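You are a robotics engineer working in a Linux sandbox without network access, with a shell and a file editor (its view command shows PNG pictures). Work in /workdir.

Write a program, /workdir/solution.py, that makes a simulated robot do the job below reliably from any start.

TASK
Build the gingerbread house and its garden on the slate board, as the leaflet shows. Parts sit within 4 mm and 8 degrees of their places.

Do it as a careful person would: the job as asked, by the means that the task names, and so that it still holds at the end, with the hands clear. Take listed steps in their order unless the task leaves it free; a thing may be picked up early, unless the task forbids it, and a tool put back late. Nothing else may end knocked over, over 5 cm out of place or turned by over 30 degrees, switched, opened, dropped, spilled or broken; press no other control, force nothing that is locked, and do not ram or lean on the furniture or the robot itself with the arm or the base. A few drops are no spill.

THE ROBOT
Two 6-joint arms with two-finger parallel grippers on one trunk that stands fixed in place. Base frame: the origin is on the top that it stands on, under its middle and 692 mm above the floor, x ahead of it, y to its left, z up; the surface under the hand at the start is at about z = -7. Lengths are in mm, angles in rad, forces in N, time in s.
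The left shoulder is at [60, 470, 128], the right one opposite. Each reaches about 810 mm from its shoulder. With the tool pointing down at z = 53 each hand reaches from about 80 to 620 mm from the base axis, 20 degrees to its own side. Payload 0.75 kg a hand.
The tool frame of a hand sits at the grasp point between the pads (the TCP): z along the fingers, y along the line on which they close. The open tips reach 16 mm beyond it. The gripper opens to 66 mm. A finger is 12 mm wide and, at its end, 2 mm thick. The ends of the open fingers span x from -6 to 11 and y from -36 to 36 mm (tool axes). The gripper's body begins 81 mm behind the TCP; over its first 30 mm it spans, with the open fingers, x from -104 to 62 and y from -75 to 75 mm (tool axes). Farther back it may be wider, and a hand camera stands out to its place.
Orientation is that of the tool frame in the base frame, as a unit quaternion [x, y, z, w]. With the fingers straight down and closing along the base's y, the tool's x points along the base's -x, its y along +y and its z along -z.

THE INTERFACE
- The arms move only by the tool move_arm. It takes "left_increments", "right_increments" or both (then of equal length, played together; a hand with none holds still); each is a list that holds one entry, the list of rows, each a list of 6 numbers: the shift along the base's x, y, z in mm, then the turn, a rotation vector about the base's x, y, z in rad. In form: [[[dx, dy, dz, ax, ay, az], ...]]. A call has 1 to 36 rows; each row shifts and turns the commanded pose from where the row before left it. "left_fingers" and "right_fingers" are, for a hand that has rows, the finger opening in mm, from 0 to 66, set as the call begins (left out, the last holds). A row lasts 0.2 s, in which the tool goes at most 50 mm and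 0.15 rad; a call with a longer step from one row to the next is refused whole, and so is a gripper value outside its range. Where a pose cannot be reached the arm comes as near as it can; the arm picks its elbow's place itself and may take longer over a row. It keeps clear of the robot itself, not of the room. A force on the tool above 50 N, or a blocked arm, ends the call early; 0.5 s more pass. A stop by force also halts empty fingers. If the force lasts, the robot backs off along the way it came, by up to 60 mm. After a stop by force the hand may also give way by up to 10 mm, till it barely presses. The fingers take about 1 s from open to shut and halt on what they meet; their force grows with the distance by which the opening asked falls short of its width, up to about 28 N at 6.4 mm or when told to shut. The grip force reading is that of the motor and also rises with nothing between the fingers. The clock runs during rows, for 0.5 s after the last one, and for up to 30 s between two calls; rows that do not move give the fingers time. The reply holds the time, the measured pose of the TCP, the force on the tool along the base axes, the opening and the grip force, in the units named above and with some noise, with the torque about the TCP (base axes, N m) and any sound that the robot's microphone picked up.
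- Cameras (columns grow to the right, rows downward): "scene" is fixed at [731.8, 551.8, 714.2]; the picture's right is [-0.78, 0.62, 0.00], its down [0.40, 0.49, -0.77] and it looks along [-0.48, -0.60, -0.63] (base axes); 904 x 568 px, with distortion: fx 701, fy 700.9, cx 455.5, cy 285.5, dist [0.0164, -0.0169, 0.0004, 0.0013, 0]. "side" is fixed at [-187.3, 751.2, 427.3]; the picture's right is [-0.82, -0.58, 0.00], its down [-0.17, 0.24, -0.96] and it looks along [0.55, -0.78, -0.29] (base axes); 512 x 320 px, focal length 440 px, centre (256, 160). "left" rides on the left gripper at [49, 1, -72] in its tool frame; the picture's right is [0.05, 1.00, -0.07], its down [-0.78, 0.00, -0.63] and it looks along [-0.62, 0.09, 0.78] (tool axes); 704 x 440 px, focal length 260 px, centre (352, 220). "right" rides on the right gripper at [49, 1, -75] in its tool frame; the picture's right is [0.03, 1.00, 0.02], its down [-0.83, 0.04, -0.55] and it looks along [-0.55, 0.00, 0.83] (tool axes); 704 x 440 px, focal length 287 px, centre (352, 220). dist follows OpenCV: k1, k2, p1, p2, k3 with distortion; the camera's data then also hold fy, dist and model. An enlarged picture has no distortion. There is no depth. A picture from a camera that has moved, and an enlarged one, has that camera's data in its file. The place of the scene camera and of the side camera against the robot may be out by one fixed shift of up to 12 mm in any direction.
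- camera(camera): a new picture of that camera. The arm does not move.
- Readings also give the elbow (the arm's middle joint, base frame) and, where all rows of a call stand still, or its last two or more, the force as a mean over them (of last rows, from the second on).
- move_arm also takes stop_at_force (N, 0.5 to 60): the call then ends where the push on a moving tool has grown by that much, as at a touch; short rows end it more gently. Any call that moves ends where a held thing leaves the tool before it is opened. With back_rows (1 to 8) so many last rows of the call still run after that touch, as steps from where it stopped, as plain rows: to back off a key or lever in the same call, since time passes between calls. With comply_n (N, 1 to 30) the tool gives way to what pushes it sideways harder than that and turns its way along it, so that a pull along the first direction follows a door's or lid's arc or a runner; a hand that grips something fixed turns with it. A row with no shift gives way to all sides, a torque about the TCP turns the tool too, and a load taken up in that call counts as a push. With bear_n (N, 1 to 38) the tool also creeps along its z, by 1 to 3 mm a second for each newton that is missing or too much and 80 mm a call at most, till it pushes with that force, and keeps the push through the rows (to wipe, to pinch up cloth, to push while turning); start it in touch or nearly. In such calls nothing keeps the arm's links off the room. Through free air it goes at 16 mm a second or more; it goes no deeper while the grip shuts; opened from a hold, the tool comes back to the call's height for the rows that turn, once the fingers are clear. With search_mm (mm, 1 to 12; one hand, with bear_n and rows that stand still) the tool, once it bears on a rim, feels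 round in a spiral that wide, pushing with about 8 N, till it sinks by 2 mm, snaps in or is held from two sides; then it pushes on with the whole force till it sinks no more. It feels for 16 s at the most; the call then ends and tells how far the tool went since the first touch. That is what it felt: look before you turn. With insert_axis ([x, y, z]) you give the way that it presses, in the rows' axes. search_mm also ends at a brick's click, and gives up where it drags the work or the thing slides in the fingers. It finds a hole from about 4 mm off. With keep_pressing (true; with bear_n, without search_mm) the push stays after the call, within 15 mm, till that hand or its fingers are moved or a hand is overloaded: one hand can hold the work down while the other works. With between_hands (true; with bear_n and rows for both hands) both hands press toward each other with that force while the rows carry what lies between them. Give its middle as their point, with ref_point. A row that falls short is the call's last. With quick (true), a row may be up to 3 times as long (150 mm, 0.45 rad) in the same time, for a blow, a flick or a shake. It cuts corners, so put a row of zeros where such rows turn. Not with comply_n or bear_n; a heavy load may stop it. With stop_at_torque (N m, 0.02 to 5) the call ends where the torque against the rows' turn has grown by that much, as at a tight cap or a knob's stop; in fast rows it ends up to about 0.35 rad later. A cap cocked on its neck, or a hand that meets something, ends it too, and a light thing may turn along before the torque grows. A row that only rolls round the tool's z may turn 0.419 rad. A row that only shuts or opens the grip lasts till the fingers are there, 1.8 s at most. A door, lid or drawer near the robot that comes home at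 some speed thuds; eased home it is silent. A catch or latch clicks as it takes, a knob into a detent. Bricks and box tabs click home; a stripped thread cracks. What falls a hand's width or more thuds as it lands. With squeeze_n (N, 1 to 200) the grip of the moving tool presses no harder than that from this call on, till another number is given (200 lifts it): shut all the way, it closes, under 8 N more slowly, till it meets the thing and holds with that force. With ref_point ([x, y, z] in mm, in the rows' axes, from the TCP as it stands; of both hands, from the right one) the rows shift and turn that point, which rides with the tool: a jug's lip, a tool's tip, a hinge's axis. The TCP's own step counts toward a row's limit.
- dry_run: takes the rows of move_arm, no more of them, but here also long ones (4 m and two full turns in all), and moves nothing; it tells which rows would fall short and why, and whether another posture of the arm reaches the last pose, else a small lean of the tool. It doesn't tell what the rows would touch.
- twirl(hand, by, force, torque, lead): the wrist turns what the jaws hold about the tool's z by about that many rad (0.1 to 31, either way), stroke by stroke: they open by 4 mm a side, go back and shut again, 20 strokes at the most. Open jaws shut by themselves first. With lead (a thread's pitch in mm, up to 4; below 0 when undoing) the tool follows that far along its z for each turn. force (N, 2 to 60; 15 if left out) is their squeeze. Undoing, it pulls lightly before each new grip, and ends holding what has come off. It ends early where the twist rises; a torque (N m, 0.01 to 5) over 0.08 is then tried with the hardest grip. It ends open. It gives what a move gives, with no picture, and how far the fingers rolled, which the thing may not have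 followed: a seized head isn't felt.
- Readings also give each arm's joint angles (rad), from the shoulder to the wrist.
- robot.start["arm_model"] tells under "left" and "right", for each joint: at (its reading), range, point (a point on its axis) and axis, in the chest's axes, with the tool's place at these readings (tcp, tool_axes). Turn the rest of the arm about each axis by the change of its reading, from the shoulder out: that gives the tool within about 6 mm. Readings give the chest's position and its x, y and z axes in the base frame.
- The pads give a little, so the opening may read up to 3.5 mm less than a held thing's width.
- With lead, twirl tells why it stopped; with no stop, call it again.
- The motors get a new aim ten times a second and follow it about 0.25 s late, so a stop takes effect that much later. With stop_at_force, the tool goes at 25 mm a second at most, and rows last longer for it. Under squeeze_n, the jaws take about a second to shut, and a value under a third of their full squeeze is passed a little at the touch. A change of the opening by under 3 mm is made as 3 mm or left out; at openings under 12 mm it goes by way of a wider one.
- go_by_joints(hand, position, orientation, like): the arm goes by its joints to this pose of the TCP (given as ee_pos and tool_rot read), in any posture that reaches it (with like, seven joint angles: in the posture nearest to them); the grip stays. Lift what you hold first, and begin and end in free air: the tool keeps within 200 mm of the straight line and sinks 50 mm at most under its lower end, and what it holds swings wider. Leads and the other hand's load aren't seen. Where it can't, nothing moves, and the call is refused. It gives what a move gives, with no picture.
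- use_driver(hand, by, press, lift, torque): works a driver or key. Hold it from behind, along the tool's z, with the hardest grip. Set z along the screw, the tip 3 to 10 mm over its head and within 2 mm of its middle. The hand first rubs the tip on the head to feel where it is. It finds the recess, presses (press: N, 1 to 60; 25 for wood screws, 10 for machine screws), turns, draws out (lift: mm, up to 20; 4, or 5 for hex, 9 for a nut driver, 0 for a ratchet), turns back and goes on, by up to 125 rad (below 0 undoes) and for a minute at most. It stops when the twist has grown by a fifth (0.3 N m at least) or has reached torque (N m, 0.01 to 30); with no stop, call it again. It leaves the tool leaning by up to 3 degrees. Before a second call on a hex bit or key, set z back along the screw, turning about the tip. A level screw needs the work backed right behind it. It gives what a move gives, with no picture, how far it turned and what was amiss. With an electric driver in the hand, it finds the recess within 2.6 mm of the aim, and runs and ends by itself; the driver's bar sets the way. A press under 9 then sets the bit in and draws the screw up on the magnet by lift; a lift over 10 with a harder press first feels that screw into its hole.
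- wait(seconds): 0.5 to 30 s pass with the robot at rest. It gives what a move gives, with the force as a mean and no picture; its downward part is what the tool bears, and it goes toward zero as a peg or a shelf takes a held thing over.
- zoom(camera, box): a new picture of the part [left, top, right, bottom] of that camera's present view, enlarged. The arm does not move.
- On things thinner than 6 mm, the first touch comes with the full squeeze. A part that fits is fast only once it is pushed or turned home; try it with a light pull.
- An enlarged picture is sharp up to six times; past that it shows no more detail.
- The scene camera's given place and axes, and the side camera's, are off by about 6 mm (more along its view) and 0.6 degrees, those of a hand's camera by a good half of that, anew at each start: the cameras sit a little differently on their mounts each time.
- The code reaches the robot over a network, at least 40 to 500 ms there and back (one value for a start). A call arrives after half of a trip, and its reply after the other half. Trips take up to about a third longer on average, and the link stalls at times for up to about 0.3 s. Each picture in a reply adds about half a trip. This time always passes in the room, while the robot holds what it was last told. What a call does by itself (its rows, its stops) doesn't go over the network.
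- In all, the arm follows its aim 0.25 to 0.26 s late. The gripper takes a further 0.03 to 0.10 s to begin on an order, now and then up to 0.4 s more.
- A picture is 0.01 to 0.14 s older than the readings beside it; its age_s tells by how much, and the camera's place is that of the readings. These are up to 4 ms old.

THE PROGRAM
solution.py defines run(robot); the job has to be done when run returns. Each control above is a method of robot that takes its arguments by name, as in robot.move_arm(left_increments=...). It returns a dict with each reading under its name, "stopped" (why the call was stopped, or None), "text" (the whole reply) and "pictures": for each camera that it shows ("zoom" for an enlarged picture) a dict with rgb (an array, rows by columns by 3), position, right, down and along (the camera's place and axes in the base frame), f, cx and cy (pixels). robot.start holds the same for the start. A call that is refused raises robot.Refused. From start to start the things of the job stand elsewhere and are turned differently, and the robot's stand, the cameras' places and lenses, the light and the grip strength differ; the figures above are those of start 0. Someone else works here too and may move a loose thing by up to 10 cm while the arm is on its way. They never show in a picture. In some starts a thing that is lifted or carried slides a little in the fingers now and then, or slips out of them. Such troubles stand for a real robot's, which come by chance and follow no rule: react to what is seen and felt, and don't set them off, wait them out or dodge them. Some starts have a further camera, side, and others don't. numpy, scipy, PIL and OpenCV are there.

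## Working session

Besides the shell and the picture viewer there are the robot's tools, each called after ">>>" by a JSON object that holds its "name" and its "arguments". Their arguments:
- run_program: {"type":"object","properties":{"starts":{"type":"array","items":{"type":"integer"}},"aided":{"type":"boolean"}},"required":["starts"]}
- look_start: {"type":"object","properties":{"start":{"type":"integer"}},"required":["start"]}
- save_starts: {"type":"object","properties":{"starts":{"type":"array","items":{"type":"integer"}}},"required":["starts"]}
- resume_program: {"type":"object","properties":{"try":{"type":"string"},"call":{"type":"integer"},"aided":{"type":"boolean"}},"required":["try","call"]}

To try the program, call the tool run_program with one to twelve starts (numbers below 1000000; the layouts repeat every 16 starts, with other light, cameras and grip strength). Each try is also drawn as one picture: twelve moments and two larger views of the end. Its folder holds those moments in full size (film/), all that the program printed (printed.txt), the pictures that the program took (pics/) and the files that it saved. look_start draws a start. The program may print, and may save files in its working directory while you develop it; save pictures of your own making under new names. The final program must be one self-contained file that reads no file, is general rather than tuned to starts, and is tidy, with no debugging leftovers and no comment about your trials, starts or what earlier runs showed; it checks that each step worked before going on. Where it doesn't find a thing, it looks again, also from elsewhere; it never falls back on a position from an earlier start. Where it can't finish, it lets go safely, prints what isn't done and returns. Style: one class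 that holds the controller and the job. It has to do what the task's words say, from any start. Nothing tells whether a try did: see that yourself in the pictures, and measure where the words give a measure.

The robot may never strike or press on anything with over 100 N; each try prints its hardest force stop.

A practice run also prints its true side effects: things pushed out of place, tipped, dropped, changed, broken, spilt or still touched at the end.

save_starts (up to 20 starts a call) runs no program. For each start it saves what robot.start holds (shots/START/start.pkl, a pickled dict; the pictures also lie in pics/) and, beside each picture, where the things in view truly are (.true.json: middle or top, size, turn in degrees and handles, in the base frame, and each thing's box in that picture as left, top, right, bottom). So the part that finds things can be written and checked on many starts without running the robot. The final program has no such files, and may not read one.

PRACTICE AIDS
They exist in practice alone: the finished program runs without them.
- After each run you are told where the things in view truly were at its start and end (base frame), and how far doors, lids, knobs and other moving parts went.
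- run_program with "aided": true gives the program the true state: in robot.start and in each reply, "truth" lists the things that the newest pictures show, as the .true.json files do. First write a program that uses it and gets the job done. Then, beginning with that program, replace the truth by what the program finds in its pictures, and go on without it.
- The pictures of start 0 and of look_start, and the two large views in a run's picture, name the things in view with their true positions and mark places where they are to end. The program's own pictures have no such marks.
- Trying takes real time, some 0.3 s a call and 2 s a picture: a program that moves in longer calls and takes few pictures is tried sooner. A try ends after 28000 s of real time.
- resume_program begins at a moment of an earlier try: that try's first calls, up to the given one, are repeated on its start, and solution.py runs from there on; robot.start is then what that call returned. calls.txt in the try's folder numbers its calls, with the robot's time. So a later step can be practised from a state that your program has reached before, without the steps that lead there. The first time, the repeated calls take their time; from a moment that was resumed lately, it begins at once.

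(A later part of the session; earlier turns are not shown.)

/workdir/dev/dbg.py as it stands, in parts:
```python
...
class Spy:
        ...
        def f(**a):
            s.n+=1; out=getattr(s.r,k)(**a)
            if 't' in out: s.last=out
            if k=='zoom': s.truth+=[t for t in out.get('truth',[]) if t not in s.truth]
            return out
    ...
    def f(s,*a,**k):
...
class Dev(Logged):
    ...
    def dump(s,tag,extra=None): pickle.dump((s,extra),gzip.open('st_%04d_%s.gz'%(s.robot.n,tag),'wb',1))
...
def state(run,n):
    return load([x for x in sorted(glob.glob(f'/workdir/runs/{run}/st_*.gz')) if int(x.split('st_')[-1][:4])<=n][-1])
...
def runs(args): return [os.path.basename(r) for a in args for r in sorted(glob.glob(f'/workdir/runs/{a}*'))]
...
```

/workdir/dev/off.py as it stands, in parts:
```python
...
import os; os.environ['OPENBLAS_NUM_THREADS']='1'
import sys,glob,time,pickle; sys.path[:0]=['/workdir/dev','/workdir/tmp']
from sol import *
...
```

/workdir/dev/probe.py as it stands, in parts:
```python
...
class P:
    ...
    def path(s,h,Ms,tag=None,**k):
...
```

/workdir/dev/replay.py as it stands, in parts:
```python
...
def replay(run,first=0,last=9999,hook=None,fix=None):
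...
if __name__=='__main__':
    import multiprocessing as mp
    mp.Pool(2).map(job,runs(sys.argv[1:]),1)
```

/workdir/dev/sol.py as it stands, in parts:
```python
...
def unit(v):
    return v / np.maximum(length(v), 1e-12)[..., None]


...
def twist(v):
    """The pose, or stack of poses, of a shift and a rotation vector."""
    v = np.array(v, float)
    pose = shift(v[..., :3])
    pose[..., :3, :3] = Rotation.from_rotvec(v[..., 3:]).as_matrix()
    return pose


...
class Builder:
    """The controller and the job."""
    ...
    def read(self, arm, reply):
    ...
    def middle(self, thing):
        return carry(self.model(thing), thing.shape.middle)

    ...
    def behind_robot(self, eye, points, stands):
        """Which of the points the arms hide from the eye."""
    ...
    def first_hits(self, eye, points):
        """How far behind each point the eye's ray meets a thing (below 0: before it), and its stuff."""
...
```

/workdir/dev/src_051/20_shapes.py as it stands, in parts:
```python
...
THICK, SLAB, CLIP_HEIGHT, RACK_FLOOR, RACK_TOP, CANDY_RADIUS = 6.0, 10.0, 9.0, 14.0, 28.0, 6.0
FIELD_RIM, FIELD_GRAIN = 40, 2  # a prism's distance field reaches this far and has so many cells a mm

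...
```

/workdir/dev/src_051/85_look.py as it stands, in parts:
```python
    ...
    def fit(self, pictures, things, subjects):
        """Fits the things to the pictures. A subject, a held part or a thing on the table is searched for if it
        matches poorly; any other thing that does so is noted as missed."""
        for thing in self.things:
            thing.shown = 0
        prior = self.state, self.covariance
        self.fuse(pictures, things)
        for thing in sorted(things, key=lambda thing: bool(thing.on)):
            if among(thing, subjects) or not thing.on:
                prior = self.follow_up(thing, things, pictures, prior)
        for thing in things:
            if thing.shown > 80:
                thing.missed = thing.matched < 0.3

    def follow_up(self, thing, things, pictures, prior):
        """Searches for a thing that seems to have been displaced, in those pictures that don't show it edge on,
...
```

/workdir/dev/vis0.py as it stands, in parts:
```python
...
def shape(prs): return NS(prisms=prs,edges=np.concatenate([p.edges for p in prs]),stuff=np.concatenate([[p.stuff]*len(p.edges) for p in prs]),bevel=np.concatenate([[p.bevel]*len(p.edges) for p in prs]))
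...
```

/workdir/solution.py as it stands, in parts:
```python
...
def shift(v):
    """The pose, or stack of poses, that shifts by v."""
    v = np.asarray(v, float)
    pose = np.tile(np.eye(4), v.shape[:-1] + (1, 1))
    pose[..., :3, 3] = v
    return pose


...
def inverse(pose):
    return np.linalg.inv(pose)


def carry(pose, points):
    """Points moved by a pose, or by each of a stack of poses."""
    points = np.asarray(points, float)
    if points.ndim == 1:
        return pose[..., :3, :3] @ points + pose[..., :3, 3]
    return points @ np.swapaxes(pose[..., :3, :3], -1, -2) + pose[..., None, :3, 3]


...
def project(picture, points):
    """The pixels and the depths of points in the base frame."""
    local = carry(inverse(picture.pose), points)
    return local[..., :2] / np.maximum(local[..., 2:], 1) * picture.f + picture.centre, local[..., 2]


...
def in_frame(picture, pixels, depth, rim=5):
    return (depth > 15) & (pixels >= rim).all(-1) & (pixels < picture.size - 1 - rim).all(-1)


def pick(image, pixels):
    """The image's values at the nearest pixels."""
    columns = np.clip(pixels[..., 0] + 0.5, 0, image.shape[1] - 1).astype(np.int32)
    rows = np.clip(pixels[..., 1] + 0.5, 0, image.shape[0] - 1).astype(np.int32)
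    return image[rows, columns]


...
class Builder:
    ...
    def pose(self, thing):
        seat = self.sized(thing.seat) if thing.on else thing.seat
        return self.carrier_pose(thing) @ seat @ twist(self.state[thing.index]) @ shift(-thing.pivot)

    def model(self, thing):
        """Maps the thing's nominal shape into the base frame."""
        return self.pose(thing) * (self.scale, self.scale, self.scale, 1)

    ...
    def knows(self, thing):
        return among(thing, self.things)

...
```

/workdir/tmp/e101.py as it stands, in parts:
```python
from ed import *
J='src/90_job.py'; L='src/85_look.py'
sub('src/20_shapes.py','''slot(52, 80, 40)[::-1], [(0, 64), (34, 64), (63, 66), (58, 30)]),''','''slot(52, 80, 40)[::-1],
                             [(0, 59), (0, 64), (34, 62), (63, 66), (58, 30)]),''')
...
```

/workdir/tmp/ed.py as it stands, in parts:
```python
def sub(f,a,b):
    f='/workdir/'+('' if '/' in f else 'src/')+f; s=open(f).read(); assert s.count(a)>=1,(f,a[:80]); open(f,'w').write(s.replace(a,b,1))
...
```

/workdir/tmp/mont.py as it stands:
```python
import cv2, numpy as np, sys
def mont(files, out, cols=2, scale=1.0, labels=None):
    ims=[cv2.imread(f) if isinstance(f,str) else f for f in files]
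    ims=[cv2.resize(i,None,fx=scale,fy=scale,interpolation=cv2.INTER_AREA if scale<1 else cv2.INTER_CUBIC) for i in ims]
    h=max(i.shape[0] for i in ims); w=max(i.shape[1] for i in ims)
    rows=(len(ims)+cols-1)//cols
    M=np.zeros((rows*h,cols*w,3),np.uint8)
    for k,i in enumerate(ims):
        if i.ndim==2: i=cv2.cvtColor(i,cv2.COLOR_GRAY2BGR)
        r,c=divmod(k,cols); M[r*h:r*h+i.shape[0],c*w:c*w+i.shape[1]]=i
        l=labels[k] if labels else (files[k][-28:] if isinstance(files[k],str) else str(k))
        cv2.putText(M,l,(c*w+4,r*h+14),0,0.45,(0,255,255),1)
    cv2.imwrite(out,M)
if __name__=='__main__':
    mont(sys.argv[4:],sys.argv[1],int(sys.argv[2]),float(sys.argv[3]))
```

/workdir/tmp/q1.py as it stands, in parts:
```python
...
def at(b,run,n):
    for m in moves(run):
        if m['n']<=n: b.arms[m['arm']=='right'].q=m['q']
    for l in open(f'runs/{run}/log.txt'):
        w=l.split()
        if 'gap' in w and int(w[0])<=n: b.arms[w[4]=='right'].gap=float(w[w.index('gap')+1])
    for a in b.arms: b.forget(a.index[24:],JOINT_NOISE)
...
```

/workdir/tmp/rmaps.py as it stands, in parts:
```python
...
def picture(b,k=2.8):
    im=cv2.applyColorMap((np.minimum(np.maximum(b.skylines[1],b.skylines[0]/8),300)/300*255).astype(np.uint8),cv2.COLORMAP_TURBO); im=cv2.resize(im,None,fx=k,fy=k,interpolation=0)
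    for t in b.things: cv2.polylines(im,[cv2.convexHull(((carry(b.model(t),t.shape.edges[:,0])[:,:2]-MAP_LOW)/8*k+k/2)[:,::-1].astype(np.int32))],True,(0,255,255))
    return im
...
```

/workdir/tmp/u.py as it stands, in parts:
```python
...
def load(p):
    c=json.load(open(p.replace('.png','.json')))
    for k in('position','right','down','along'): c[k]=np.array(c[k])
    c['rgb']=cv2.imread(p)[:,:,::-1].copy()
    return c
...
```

View /workdir/tmp/m.png

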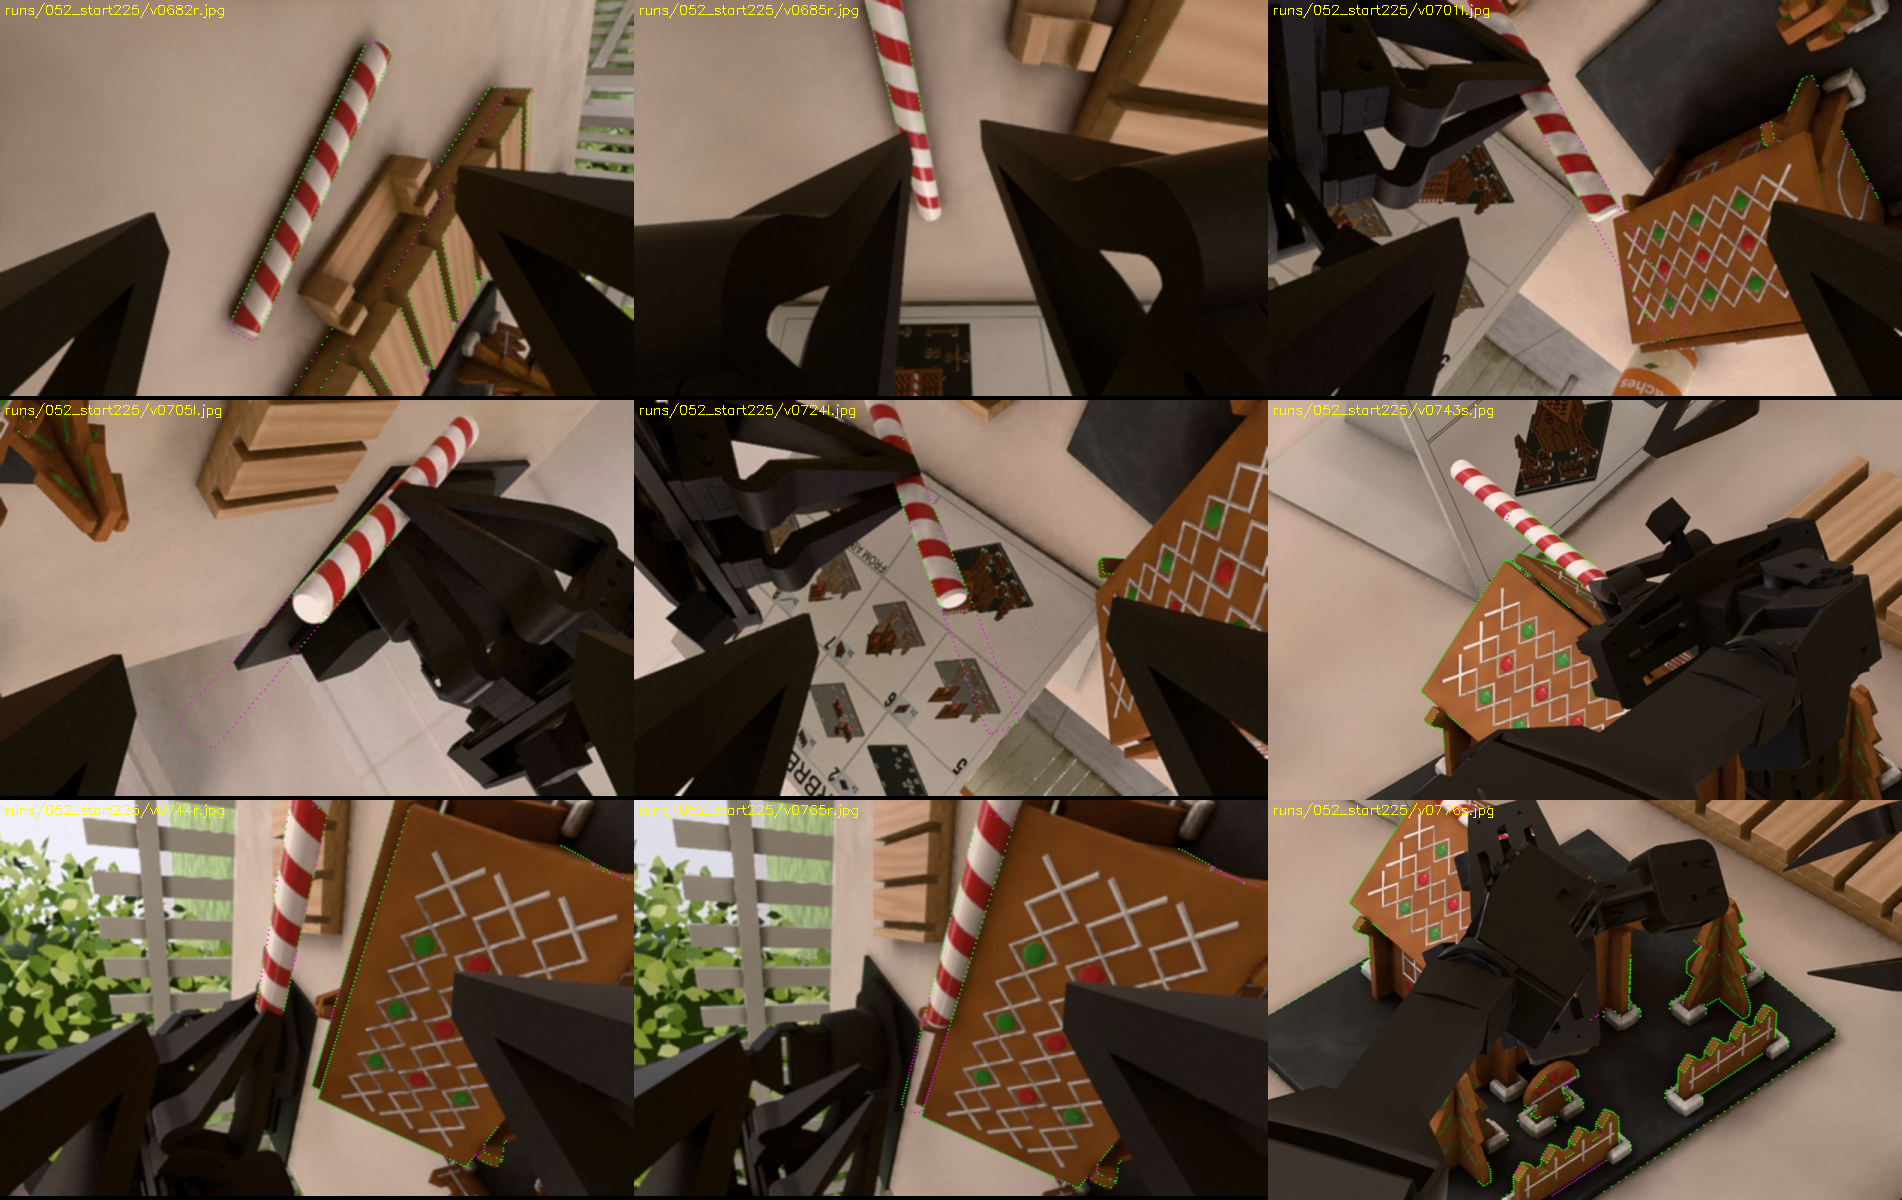

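```bash
cd /workdir; cmp solution.py dev/sol_051.py && echo same; cat tmp/ed.py; sed -n '/^def err/,/^def /p' dev/off.py | head -20; cat > tmp/s1.py <<'E'
import sys; sys.path[:0]=['/workdir/dev','/workdir/tmp']
from replay import *
from mont import mont
rows=[]
def hook(b,e,P,r):
    c=b.candy
    if not b.knows(c) or c.shown<20: return
    frame=b.model(c)@shift(c.shape.middle)
    for p in P:
        eye=carry(inverse(frame),p.pose[:3,3]); a0=np.arctan2(eye[2],eye[1])
        x,a=np.meshgrid(np.arange(-100,100,.25),a0+np.linspace(-1.3,1.3,40))
        pts=carry(frame,np.stack([x,6*np.cos(a),6*np.sin(a)],-1))
        px,d=project(p,pts); im=pick(p.rgb,px)*in_frame(p,px,d)[...,None]
        im=np.ascontiguousarray(im[...,::-1].astype(np.uint8)); im[::4,140]=im[::4,660]=(0,255,0)
        cv2.putText(im,'%d %s'%(e['n'],p.camera.name[:2]),(0,12),0,.4,(0,255,255)); rows.append(np.pad(im,((0,3),(0,4),(0,0))))
cols=[]
for run in sys.argv[1:]:
    n=[int(l.split()[0]) for l in open(f'runs/{run}/log.txt') if 'PLAN candy stick -> candy' in l][0]
    rows=[]; replay(run,n,hook=hook); cols.append(np.concatenate(rows[:22]))
h=max(map(len,cols)); cv2.imwrite('tmp/m.png',np.concatenate([np.pad(c,((0,h-len(c)),(0,0),(0,0))) for c in cols],1))
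E
python3 tmp/s1.py 052_start216 052_start223
```

```text
same
def sub(f,a,b):
    f='/workdir/'+('' if '/' in f else 'src/')+f; s=open(f).read(); assert s.count(a)>=1,(f,a[:80]); open(f,'w').write(s.replace(a,b,1))
def method(f,name,new):
    """replace (or delete) a whole def"""
    import re
    f='/workdir/'+('' if '/' in f else 'src/')+f; s=open(f).read(); m=re.search(r'^( *)def '+name+r'\(',s,re.M); assert m,name
    ind=len(m.group(1)); e=re.compile(r'\n+ {0,%d}[^ \n]'%ind).search(s,m.end()); end=e.start() if e else len(s.rstrip('\n'))
    open(f,'w').write(s[:m.start()]+new.strip('\n')+s[end:] if new else s[:m.start()].rstrip('\n')+s[end:])
def err(b,t,truth):
    key={'board':'slate board','wide rack':'wide biscuit','narrow rack':'narrow biscuit'}.get(t.kind,t.kind)
    G=getattr(b,'G',np.eye(4)); m=carry(G,b.middle(t)); c=min([x for x in truth if key in x['name']],key=lambda x:length(x['centre']-m),default=None)
    if c is None: return np.full(4,np.nan)
    p=G@b.pose(t); return np.r_[m-c['centre'],(np.degrees(np.arctan2(p[1,0],p[0,0]))-c['yaw']+90)%180-90]
def draw(b,pic,things=None,k=2,tracks=None):
```

View /workdir/tmp/m.png

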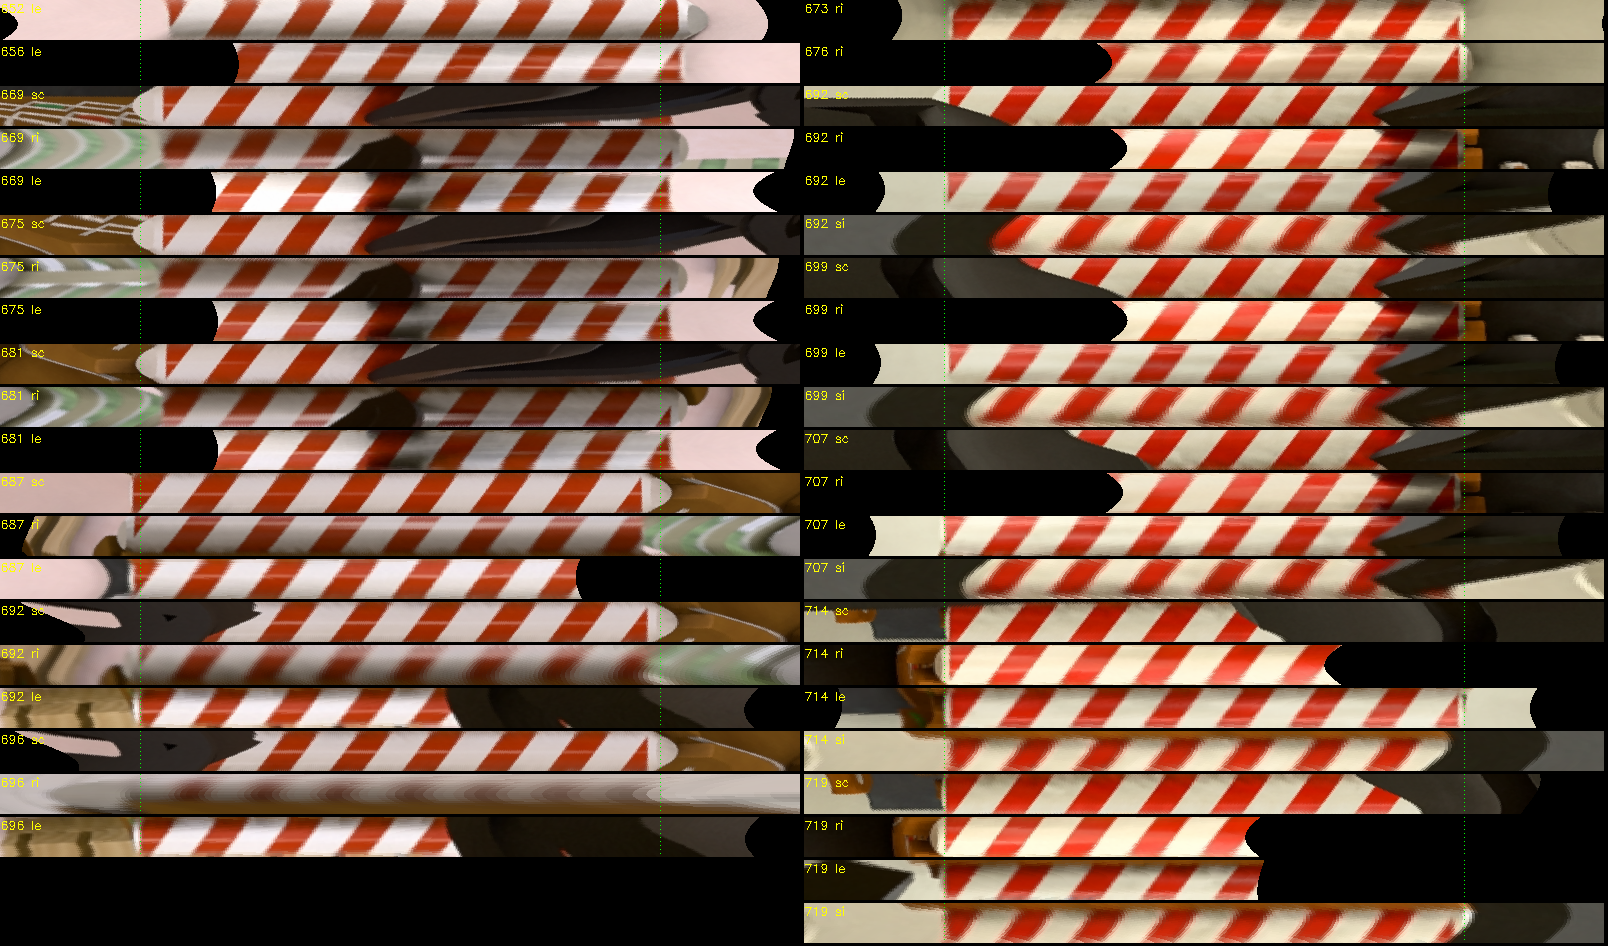

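```bash
cd /workdir; cat > tmp/s2.py <<'E'
import sys; sys.path[:0]=['/workdir/dev','/workdir/tmp']
from replay import *
def job(run):
    D=[]
    def hook(b,e,P,r):
        c=b.candy
        if not b.knows(c) or c.shown<20: return
        frame=b.model(c)@shift(c.shape.middle)
        for p in P:
            eye=p.pose[:3,3]; _,y,z=carry(inverse(frame),eye)
            x,a=np.meshgrid(np.arange(-170,170.1,.5),np.arctan2(z,y)+np.linspace(-1.1,1.1,9))
            pts=carry(frame,np.stack([x,6*np.cos(a),6*np.sin(a)],-1).reshape(-1,3))
            px,d=project(p,pts); vis=in_frame(p,px,d)&~b.behind_robot(eye,pts,p.stands)&(b.first_hits(eye,pts)[0]>-3)
            D.append(dict(run=run,n=e['n'],cam=p.camera.name,x=x,a=a,rgb=pick(p.rgb,px).reshape(*x.shape,3),vis=vis.reshape(x.shape),cos=(unit(pts-eye)@unit(frame[:3,0])).reshape(x.shape),m=c.matched,pm=p.matched,scale=b.scale))
    n=[int(l.split()[0]) for l in open(f'runs/{run}/log.txt') if 'PLAN candy stick -> candy' in l][0]
    replay(run,n,hook=hook); return D
import multiprocessing as mp
D=sum(mp.Pool(2).map(job,runs(['052']),1),[]); pickle.dump(D,open('tmp/stripes.pkl','wb'))
for run in runs(['052']):
    res=[];col=[]
    for d in D:
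        if d['run']!=run: continue
        L=np.log(d['rgb']+8); rg=L[...,0]-L[...,1]; gb=L[...,1]-L[...,2]; ins=d['vis']&(abs(d['x'])<60)&(abs(d['cos'])<.85)
        if ins.sum()<900: continue
        ks=np.r_[-np.arange(15,22,.05),np.arange(15,22,.05)]; v=rg[ins]-rg[ins].mean()
        A=np.array([(v*np.exp(1j*(2*np.pi*d['x'][ins]/k+d['a'][ins]))).mean() for k in ks]); i=abs(A).argmax(); res.append(ks[i])
        ex=np.real(np.exp(1j*(2*np.pi*d['x']/ks[i]+d['a']))*np.conj(A[i]))/abs(A[i])
        col.append([np.median(rg[ins&(ex>.5)]),np.median(gb[ins&(ex>.5)]),np.median(rg[ins&(ex<-.3)]),np.median(gb[ins&(ex<-.3)])])
    print(run,len(res),'pitch',np.percentile(res,(10,50,90)).round(2),'red rg,gb / white rg,gb min',np.min(col,0).round(2),'max',np.max(col,0).round(2))
E
sed -i 's/^import multiprocessing/np.set_printoptions(precision=2)\nimport multiprocessing/' tmp/s2.py; time python3 tmp/s2.py
```

```text
052_start216 18 pitch [17.99 18.23 18.3 ] red rg,gb / white rg,gb min [0.7  0.57 0.04 0.  ] max [1.12 1.49 0.08 0.07]
052_start220 26 pitch [18.13 18.2  18.3 ] red rg,gb / white rg,gb min [ 0.68  0.13 -0.05 -0.04] max [ 1.38  0.92  0.03 -0.  ]
052_start221 21 pitch [18.05 18.2  18.25] red rg,gb / white rg,gb min [0.76 0.13 0.   0.06] max [1.1  0.54 0.06 0.11]
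052_start222 22 pitch [18.15 18.2  18.3 ] red rg,gb / white rg,gb min [ 0.73  0.04  0.04 -0.02] max [1.34 0.38 0.09 0.04]
052_start223 19 pitch [18.1  18.2  18.26] red rg,gb / white rg,gb min [0.59 0.13 0.03 0.1 ] max [1.45 1.16 0.07 0.16]
052_start224 16 pitch [18.1  18.15 18.25] red rg,gb / white rg,gb min [ 0.54  0.21 -0.04  0.02] max [1.28 1.39 0.02 0.07]
052_start225 27 pitch [17.94 18.2  18.72] red rg,gb / white rg,gb min [0.22 0.04 0.08 0.04] max [1.21 0.26 0.14 0.17]
052_start226 14 pitch [18.07 18.15 18.24] red rg,gb / white rg,gb min [ 0.73  0.17 -0.01  0.07] max [1.2  0.38 0.02 0.1 ]
052_start227 19 pitch [18.04 18.1  18.15] red rg,gb / white rg,gb min [1.22 0.29 0.1  0.07] max [1.49 0.57 0.22 0.15]
052_start232 22 pitch [18.01 18.15 18.25] red rg,gb / white rg,gb min [ 0.81  0.23  0.04 -0.  ] max [1.34 1.16 0.14 0.12]
real	0m25.918s
user	0m45.867s
sys	0m0.685s
```

```bash
cd /workdir/tmp; cat > e1.py <<'E'
from ed import *
sub('20_shapes.py','''FIELD_RIM, FIELD_GRAIN''','''STRIPED, STRIPE_PITCH = 128.0, 18.2  # the length over which the red stripe winds round the candy stick, and its pitch
FIELD_RIM, FIELD_GRAIN''')
s=open('/workdir/src/50_see.py').read().rstrip('\n')+'''

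    def stripe_evidence(self, picture, xs):
        """For these places along the candy stick's axis, how well the picture shows the stripe winding on there
        (below 0: how well it shows that it doesn't)."""
        frame, eye = self.model(self.candy) @ shift(self.candy.shape.middle), picture.pose[:3, 3]
        _, y, z = carry(inverse(frame), eye)
        x, angle = np.meshgrid(xs, np.arctan2(z, y) + np.linspace(-1.1, 1.1, 9))
        points = carry(frame, np.c_[x.ravel(), CANDY_RADIUS * np.c_[np.cos(angle.ravel()), np.sin(angle.ravel())]])
        pixels, depth = project(picture, points)
        clear = in_frame(picture, pixels, depth) & (np.abs(unit(points - eye) @ unit(frame[:3, 0])) < 0.9)
        clear &= ~self.behind_robot(eye, points, picture.stands) & (self.first_hits(eye, points)[0] > -3)
        red, green, _ = np.log(pick(picture.rgb, pixels) + 8).T
        redness, clear = (red - green).reshape(x.shape), clear.reshape(x.shape)
        helix, within = np.exp(1j * (2 * np.pi * x / STRIPE_PITCH + angle)), clear & (np.abs(x) < STRIPED / 2)
        swing = (within * redness * helix).sum() / (within.sum() + 300)
        if abs(swing) < 0.05:
            return np.zeros(len(xs))
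        crest = (helix * abs(swing) / swing).real
        weights = within * (crest > 0.4) * redness ** 2
        level = np.maximum((weights * redness).sum(1) / (weights.sum(1) + 1e-9), 0.4)[:, None]
        is_red = np.clip((redness / level - 0.65) / 0.15, -1, 1)
        return (clear * ((crest > 0.4) * is_red - ((crest < -0.4) & (redness > 0.35)))).mean(0)

    def centre_on_stripe(self, pictures):
        """The candy stick's outline hardly tells where it lies lengthwise, so it is slid onto its stripe."""
        xs = np.arange(-170, 170.1, 0.5)
        evidence = sum(self.stripe_evidence(picture, xs) for picture in pictures)
        scores = np.convolve(evidence, np.abs(xs) < STRIPED / 2, "same")
        slide = xs[(scores - 0.2 * np.sqrt(np.abs(xs))).argmax()]
        if scores.max() > 10:
            index = self.candy.index
            self.state[index[:3]] += slide * self.scale * twist(self.state[index])[:3, 0]
'''
open('/workdir/src/50_see.py','w').write(s)
sub('85_look.py','''                prior = self.follow_up(thing, things, pictures, prior)
''','''                prior = self.follow_up(thing, things, pictures, prior)
        if self.candy.shown:
            self.centre_on_stripe([picture for picture in pictures if picture.camera.arm or picture.matched > 0.55])
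''')
E
tail -c 200 ../src/50_see.py | od -c | tail -3; head -c 100 ../src/60_find.py | od -c | head -2; python3 e1.py; cd ..; ./build.sh; cat > tmp/s3.py <<'E'
import sys; sys.path[:0]=['/workdir/dev','/workdir/tmp']
from replay import *
def job(run):
    S=[]
    orig=Builder.centre_on_stripe
    last={}
    def spy(b,P):
        m=b.middle(b.candy); orig(b,P); last['d']=(b.middle(b.candy)-m)@b.pose(b.candy)[:3,0]; last['P']=P
    Builder.centre_on_stripe=spy
    def hook(b,e,P,r):
        c=b.candy
        if not b.knows(c) or c.shown<=20: return
        ax=b.pose(c)[:3,0]; x=[x for k,x,*_ in r['errs'] if k[:3]=='can'][0]
        st=b.state.copy(); m=b.middle(c); out=[]
        for d in (-60,-20,-6,-3,3,6,20,60):
            b.state=st.copy(); b.state[c.index[:3]]+=d*twist(st[c.index])[:3,0]; orig(b,last['P']); out.append((b.middle(c)-m)@ax)
        b.state=st
        S.append('  %d%s p%d m%.2f slide %5.1f err %5.1f | %s'%(e['n'],'*' if c.arm else '+' if c.on else ' ',len(P),c.matched,last['d'],x@ax,' '.join('%3.0f'%o for o in out)))
    n=[int(l.split()[0]) for l in open(f'runs/{run}/log.txt') if 'PLAN candy stick -> candy' in l][0]
    replay(run,n,hook=hook); Builder.centre_on_stripe=orig; return run+'\n'+'\n'.join(S)
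import multiprocessing as mp
print('\n'.join(mp.Pool(2).map(job,runs(sys.argv[1:]),1)))
E
time python3 tmp/s3.py 052
```

```text
0000260   )       f   o   r       t   r   a   c   k       i   n       t
0000300   r   a   c   k   s   )  \n  \n
0000310
0000000                   #       -   -   -   -   -   -   -   -   -   -
0000020   -   -   -   -   -   -   -   -   -   -   -   -   -   -   -   -
052_start216
  652  p1 m0.65 slide   5.6 err  -1.0 |   0  -0   0   0  -0  -0   0   0
  656  p1 m0.61 slide   0.5 err  -0.7 |  -0  -0   0   0  -0  -0   0   0
  669* p3 m0.64 slide   0.0 err   1.1 |  -0  -0   0   0  -0  -0   0  -1
  675* p3 m0.58 slide   0.0 err  -0.1 |  -1  -0  -0  -0  -0  -0  -0  -1
  681* p3 m0.75 slide  -0.5 err   0.6 |  -0  -0   0   0  -0  -0   0  -1
  687+ p3 m0.75 slide  -3.1 err   0.5 |  -0  -0   0   0  -0  -0   0   0
  692+ p3 m0.64 slide   0.0 err  -0.1 |  -0   0   0   0  -0  -0   0   0
  696+ p3 m0.64 slide   0.0 err  -0.1 |   0  -0   0   0  -0  -0   0   0
052_start220
  670  p1 m0.94 slide   0.0 err  -1.7 |  -1  -0  -0  -1   0  -0  -0  -0
  673  p1 m0.93 slide -34.0 err -35.7 | -17 -17  -2  -2  -1  -1  -0  15
  689* p4 m0.59 slide  32.6 err  -0.1 |  -0   0  -0  -0  -0  -1  -1  -1
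  696* p4 m0.67 slide  -0.5 err   0.4 |  -0  -0  -0  -0  -0  -0  -1  -1
  705* p4 m0.84 slide  -0.9 err  -0.7 |   0   0   0  -0  -0  -0  -0  -0
  712+ p4 m0.82 slide   1.4 err   0.2 |  -0  -0  -0  -0  -0  -0  -0  -0
  717+ p4 m0.87 slide   0.9 err   0.2 |   0   0   0   0   0  -0  -0  -0
  723+ p4 m0.84 slide  -0.9 err  -0.8 |   0   0   0  -0   0  -0  -0   1
052_start221
  759  p1 m0.71 slide   0.0 err  -2.8 |  -0  -0  -0  -0  -1   6  -0  -0
  762  p1 m0.97 slide   0.5 err  -2.2 |  -0   0   0   0  -0  -0   0   0
  777* p4 m0.75 slide  -0.5 err  -0.6 |  -0   0   0   0  -0  -0  -0   1
  784* p4 m0.77 slide  -1.0 err  -1.4 |   0   0   0   0  -0  -0   0   0
  791* p4 m0.86 slide  -0.5 err  -0.9 |  -0  -0   0   0  -0  -0  -0  -0
  798+ p4 m0.89 slide   0.5 err   0.8 |   0   0   0   0  -0  -0  -0   0
  803+ p4 m0.78 slide   0.0 err   1.3 |  -0  -0   0   0  -0  -0  -0  -0
  809+ p4 m0.80 slide  -1.0 err   0.5 |  -0   0   0   0  -0  -0   0   0
052_start222
  672  p1 m0.72 slide  -0.5 err   3.4 |  -1  -1   0   0  -0  -0  -0   0
  675  p1 m0.98 slide  -0.5 err   2.6 | -10 -10  -6  -5  -0  -5  -5   0
  691* p1 m0.83 slide   0.0 err   2.6 |  -8  -8  -6  -3   0   0  -3   0
  694* p1 m1.00 slide   0.5 err   3.1 | -60  -0  -6   0  -0  -0  -0   0
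  709* p4 m0.72 slide  -0.5 err  -1.2 |  -1  -0  -0  -0  -0  -0   0   0
  716* p4 m0.80 slide   0.0 err  -1.0 |  -0  -0   0   0  -0   0   0   1
  724* p4 m0.88 slide   0.5 err  -1.1 |  -0  -0   0   0  -0  -0  -0   0
  731+ p4 m0.89 slide   0.5 err   0.1 |  -0  -0   0   0  -0  -0   0   0
  737+ p4 m0.86 slide   0.0 err  -0.4 |  -0  -0  -0  -0  -0  -0  -0   0
  742+ p4 m0.82 slide  -0.5 err  -0.8 |   0  -0   0   0  -0  -0   0   0
052_start223
  673  p1 m0.93 slide   0.0 err   0.6 |  -0  -0  -0  -0   1   1   1   1
  676  p1 m0.98 slide  -0.5 err   0.0 |   0   0   0   0   0   0   0   0
  692* p4 m0.67 slide  -0.5 err  -0.0 |   0  -0   0   0  -0  -0   0   0
  699* p4 m0.64 slide   0.0 err  -0.0 |  -0  -0  -0  -0  -0  -0  -0  -0
  707* p4 m0.78 slide  -0.5 err   0.2 |   0  -0   0   0  -0  -0   0   0
  714+ p4 m0.80 slide   0.5 err   0.3 |  -0  -0  -0   0  -0  -0   0  -0
  719+ p4 m0.83 slide  -1.0 err   0.5 |  -0  -0   0   0  -0  -0   0   0
  725+ p4 m0.68 slide   0.0 err   0.6 |  -0  -0   0   0  -0  -0   0   0
052_start224
  650  p1 m0.83 slide   1.0 err   2.0 |   0   0   0  -0   0   0  -0  -0
  653  p1 m0.98 slide  -0.5 err   1.6 |   0   0   0  -0   0   0   0   0
  666* p3 m0.75 slide   3.9 err   4.3 |   2   3   3   0   3   2   3   3
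  672* p3 m0.69 slide   1.4 err   5.7 |   0  -0  -0  -0   1   0   0   0
  678* p3 m0.79 slide   0.0 err   4.2 |  -3   1   1   1   2   2   2   2
  684+ p3 m0.93 slide  -0.5 err  -0.2 |  -0  -0  -0  -0   0  -0  -0  -0
  688+ p3 m0.86 slide   0.0 err   0.2 |  -0  -0  -0  -0  -0  -0  -0  -0
  693+ p3 m0.87 slide   0.0 err   0.2 |  -0  -0  -0  -0   0  -0  -0   0
052_start225
  681  p1 m0.92 slide  -0.5 err   5.8 |  -2  -0  -2  -1  -0  -0  -0   0
  684  p1 m0.98 slide  44.9 err  -6.7 |   1   1   1   1   3   6   9   8
  700* p1 m0.51 slide   9.4 err   4.2 |  -0   0   0   0   0   0   0   0
  702* p1 m0.62 slide   0.0 err   3.7 |  -0   0   0   0  -0   0   0   0
  704* p1 m0.88 slide   0.0 err   4.3 |  -2  -2  -2  -2   3   3   3   4
  707* p1 m0.79 slide   0.0 err   4.2 |   1   0  -6   1   1   1   1   0
  713* p1 m0.77 slide   0.0 err   2.9 |  -3  -3  -3  -3   3   3   3   2
  715* p1 m0.77 slide   0.0 err   2.9 |  -2  -2  -2  -3   0   1   1   1
  717* p1 m0.71 slide   0.5 err   3.8 |  -0  -0  -0  -0  -0  -0  -0  -1
  723* p1 m0.76 slide   0.0 err   2.9 |   1   0   0   0   0   0   0   0
  726* p1 m0.80 slide   0.5 err   3.7 |  -0   0   0   0  -0   0   0  -1
  742* p4 m0.90 slide   0.0 err  -0.5 |  -2  -2  -2  -2   1   1  -2   2
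  749* p4 m0.88 slide   0.0 err  -1.1 |  -1   2  -1  -1   1   2   2   2
  756* p4 m0.90 slide   0.0 err  -0.4 |  -1  -1  -1  -1   1   2   2   2
  763+ p4 m0.67 slide  55.8 err   0.7 |  -0  -0   0   0  -0   0   0   0
  769+ p4 m0.94 slide   0.5 err   1.6 |  -0   0   0   0   0   0   0   1
  775+ p4 m0.90 slide   0.0 err   1.6 |  -0   0   0   0   0   0   0   0
052_start226
  684  p1 m0.96 slide   1.0 err   5.5 |   1   1   0   0   1   1   0   1
  687  p1 m0.99 slide   1.0 err   6.4 |  -0   0  -0  -0   0   0  -0  -0
  706* p4 m0.66 slide   0.0 err   0.8 |  -0  -0  -0  -0  -0  -0  -0  -0
  713* p4 m0.70 slide   0.0 err   1.3 |  -0   0  -0  -0   0   0  -0   0
  722* p4 m0.82 slide  -0.5 err   0.9 |  -0   0  -0  -0   0   0  -0   0
  729+ p4 m0.85 slide  -1.0 err   0.7 |   0   0  -0  -0   0   0  -0   0
  734+ p4 m0.93 slide  -1.0 err   0.2 |   0   0   0  -0   0   0  -0   0
  740+ p4 m0.82 slide   0.0 err   0.2 |   0   0  -0  -0   0   0  -0   0
052_start227
  662  p1 m0.62 slide  -1.5 err  -5.5 |  -1  -0  -1  -1   0   0  -1   0
  665  p1 m0.93 slide   0.0 err  -5.8 | -11  -0  -0  -0  -0  -0  -0  -0
  679* p4 m0.74 slide  -0.5 err   0.2 |  -0   0  -0  -0   0   0  -0  -0
  686* p4 m0.60 slide  -1.0 err   1.2 |  -0   0  -0  -0   0  -0  -0  -0
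  693* p4 m0.79 slide   1.0 err   0.5 |  -0  -0  -0  -0  -0  -0  -0  -0
  700+ p4 m0.75 slide   0.0 err  -0.4 |  -0   0  -0  -0   0   0  -0  -0
  705+ p4 m0.82 slide   0.5 err   0.2 |   0   0  -0  -0   0   0  -0  -1
  711+ p4 m0.89 slide   0.0 err   0.4 |  -0   0  -0  -0   0  -0  -0  -0
052_start232
  729  p1 m0.85 slide   0.5 err   1.7 |  -0   0   0   0   2   2   2   2
  732  p1 m0.92 slide  -1.0 err   0.6 |  -0  -0   0   0  -0  -0   0   0
  746* p4 m0.76 slide   0.0 err   0.1 |  -0  -0   0   0  -0  -0   0  -0
  753* p4 m0.73 slide   0.0 err  -0.8 |   0  -0   0   0  -0  -0   0   0
  761* p4 m0.90 slide   0.0 err  -0.4 |   0  -0   0   0  -0  -0   0   0
  768+ p4 m0.87 slide   0.0 err   0.1 |   0  -0   0   0  -0   0   0   0
  774+ p4 m0.78 slide  -0.5 err  -0.6 |   0   0   0   0   0   0   0   0
  779+ p4 m0.92 slide   0.0 err  -0.3 |   0  -0   0   0   0   0   1   1
real	0m57.746s
user	1m52.323s
sys	0m0.597s
```

```bash
cd /workdir; cat > tmp/s4.py <<'E'
import sys; sys.path[:0]=['/workdir/dev','/workdir/tmp']
from replay import *
rows=[]; cur=[]
orig=Builder.stripe_evidence
def spy(b,p,xs):
    loc={}
    def tr(f,ev,arg):
        if f.f_code is orig.__code__ and ev=='return': loc.update(f.f_locals)
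    sys.setprofile(tr); r=orig(b,p,xs); sys.setprofile(None)
    sh=loc['x'].shape; im=pick(p.rgb,loc['pixels']).reshape(*sh,3)[...,::-1].copy(); im[~in_frame(p,loc['pixels'],loc['depth']).reshape(sh)]=(90,0,0)
    im=cv2.resize(im,None,fx=2.6,fy=4,interpolation=0); cl=cv2.resize(loc['clear'].reshape(sh).astype(np.float32),None,fx=2.6,fy=4,interpolation=0)
    g=np.zeros(cl.shape,bool); g[1::4,::3]=1; im[g&(cl<.01)]=(255,200,0)
    pl=np.full((30,im.shape[1],3),40.); pl[15]=90
    for i,v in enumerate(r): pl[int(np.clip(15-14*v,0,29)),int(i*2.6):int(i*2.6)+2]=(0,255,255)
    im=np.ascontiguousarray(np.r_[im,pl].astype(np.uint8))
    for x in(-64,64): im[:,int(np.abs(xs-x).argmin()*2.6)]=(0,255,0)
    cv2.putText(im,p.camera.name[:2],(90,60),0,.4,(0,255,255)); cur.append(im); return r
Builder.stripe_evidence=spy
for a in sys.argv[1:]:
    run,calls=a.split(':'); run=runs([run[:3]+'_start'+run[4:]])[0]; calls=list(map(int,calls.split(',')))
    def hook(b,e,P,r):
        if e['n'] in calls:
            for im in cur: cv2.putText(im,'%s %d'%(run[-3:],e['n']),(0,60),0,.4,(0,255,255)); rows.append(im)
        cur.clear()
    n=[int(l.split()[0]) for l in open(f'runs/{run}/log.txt') if 'PLAN candy stick -> candy' in l][0]
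    replay(run,n,max(calls),hook=hook)
cv2.imwrite('tmp/m.png',np.concatenate(rows))
E
python3 tmp/s4.py 052_220:673 052_224:666,672,678 052_222:675,691,694 052_221:759 052_225:684
```

```text
(no output)
```

View /workdir/tmp/m.png

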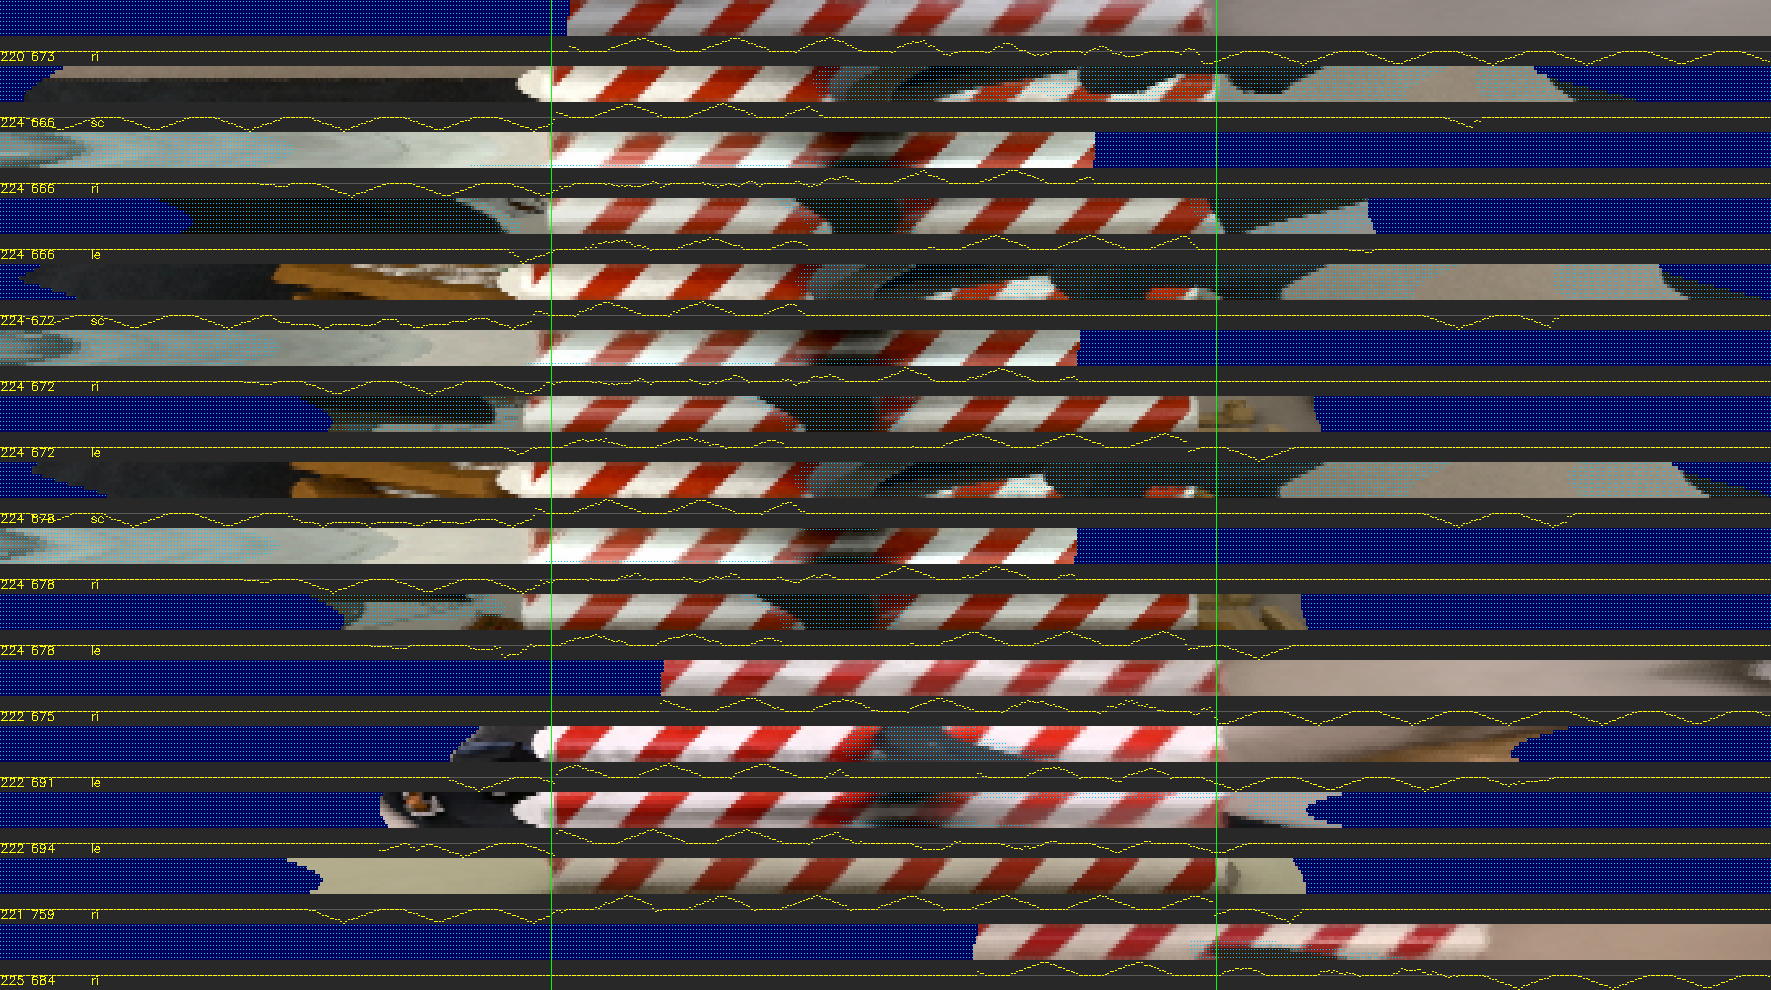

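```bash
cd /workdir; cat > tmp/s5.py <<'E'
import pickle,numpy as np,cv2
D=pickle.load(open('tmp/stripes.pkl','rb')); S=[[],[],[]]
for d in D:
    if d['run'].endswith('225'): continue
    L=np.log(d['rgb']+8); c=np.stack([L[...,0]-L[...,1],L[...,1]-L[...,2]],-1); ok=d['vis']&(abs(d['cos'])<.9); ins=ok&(abs(d['x'])<57)
    if ins.sum()<500: continue
    h=np.exp(1j*(2*np.pi*d['x']/18.2+d['a'])); A=(c[...,0]*h)[ins].mean(); cr=(h*abs(A)/A).real
    c=c-np.median(c[ins&(cr<-.4)],0)
    S[0].append(c[ins&(cr>.5)]); S[1].append(c[ins&(cr<-.4)]); S[2].append(c[ok&(abs(d['x'])>72)&(abs(d['x'])<100)])
ims=[]
for s in S:
    s=np.concatenate(s); H=np.histogram2d(s[:,1],s[:,0],(np.arange(-.4,2,.02),np.arange(-.4,1.8,.02)))[0]
    im=cv2.applyColorMap(cv2.resize((np.log1p(H)/np.log1p(H.max())*255).astype(np.uint8),None,fx=5,fy=5,interpolation=0),cv2.COLORMAP_TURBO)
    im[100::50,::3]=255; im[::3,100::50]=255; im[100]=im[:,100]=255; ims.append(im[::-1])
cv2.imwrite('tmp/m.png',np.concatenate(ims,1))
for d in D:
    L=np.log(d['rgb']+8); rg=L[...,0]-L[...,1]; gb=L[...,1]-L[...,2]; m=d['vis']&(abs(d['x'])<57)&(rg>.5)
    d['ratio']=np.median(gb[m]/rg[m]) if m.sum()>100 else np.nan
for r in sorted({d['run'] for d in D}): print(r,{c:round(float(np.nanmedian([d['ratio'] for d in D if d['run']==r and d['cam']==c])),2) for c in('left','right','scene')})
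E
python3 tmp/s5.py
```

```text
052_start216 {'left': 0.78, 'right': 0.96, 'scene': 1.15}
052_start220 {'left': 0.46, 'right': 0.3, 'scene': 0.56}
052_start221 {'left': 0.4, 'right': 0.36, 'scene': 0.36}
052_start222 {'left': 0.08, 'right': 0.21, 'scene': 0.2}
052_start223 {'left': 0.4, 'right': 0.36, 'scene': nan}
052_start224 {'left': 0.54, 'right': 0.56, 'scene': 0.91}
052_start225 {'left': 0.13, 'right': 0.13, 'scene': 0.04}
052_start226 {'left': 0.25, 'right': 0.26, 'scene': 0.28}
052_start227 {'left': 0.35, 'right': 0.27, 'scene': 0.26}
052_start232 {'left': 0.57, 'right': 0.83, 'scene': 0.61}/workdir/tmp/s5.py:19: RuntimeWarning: All-NaN slice encountered
  for r in sorted({d['run'] for d in D}): print(r,{c:round(float(np.nanmedian([d['ratio'] for d in D if d['run']==r and d['cam']==c])),2) for c in('left','right','scene')})
```

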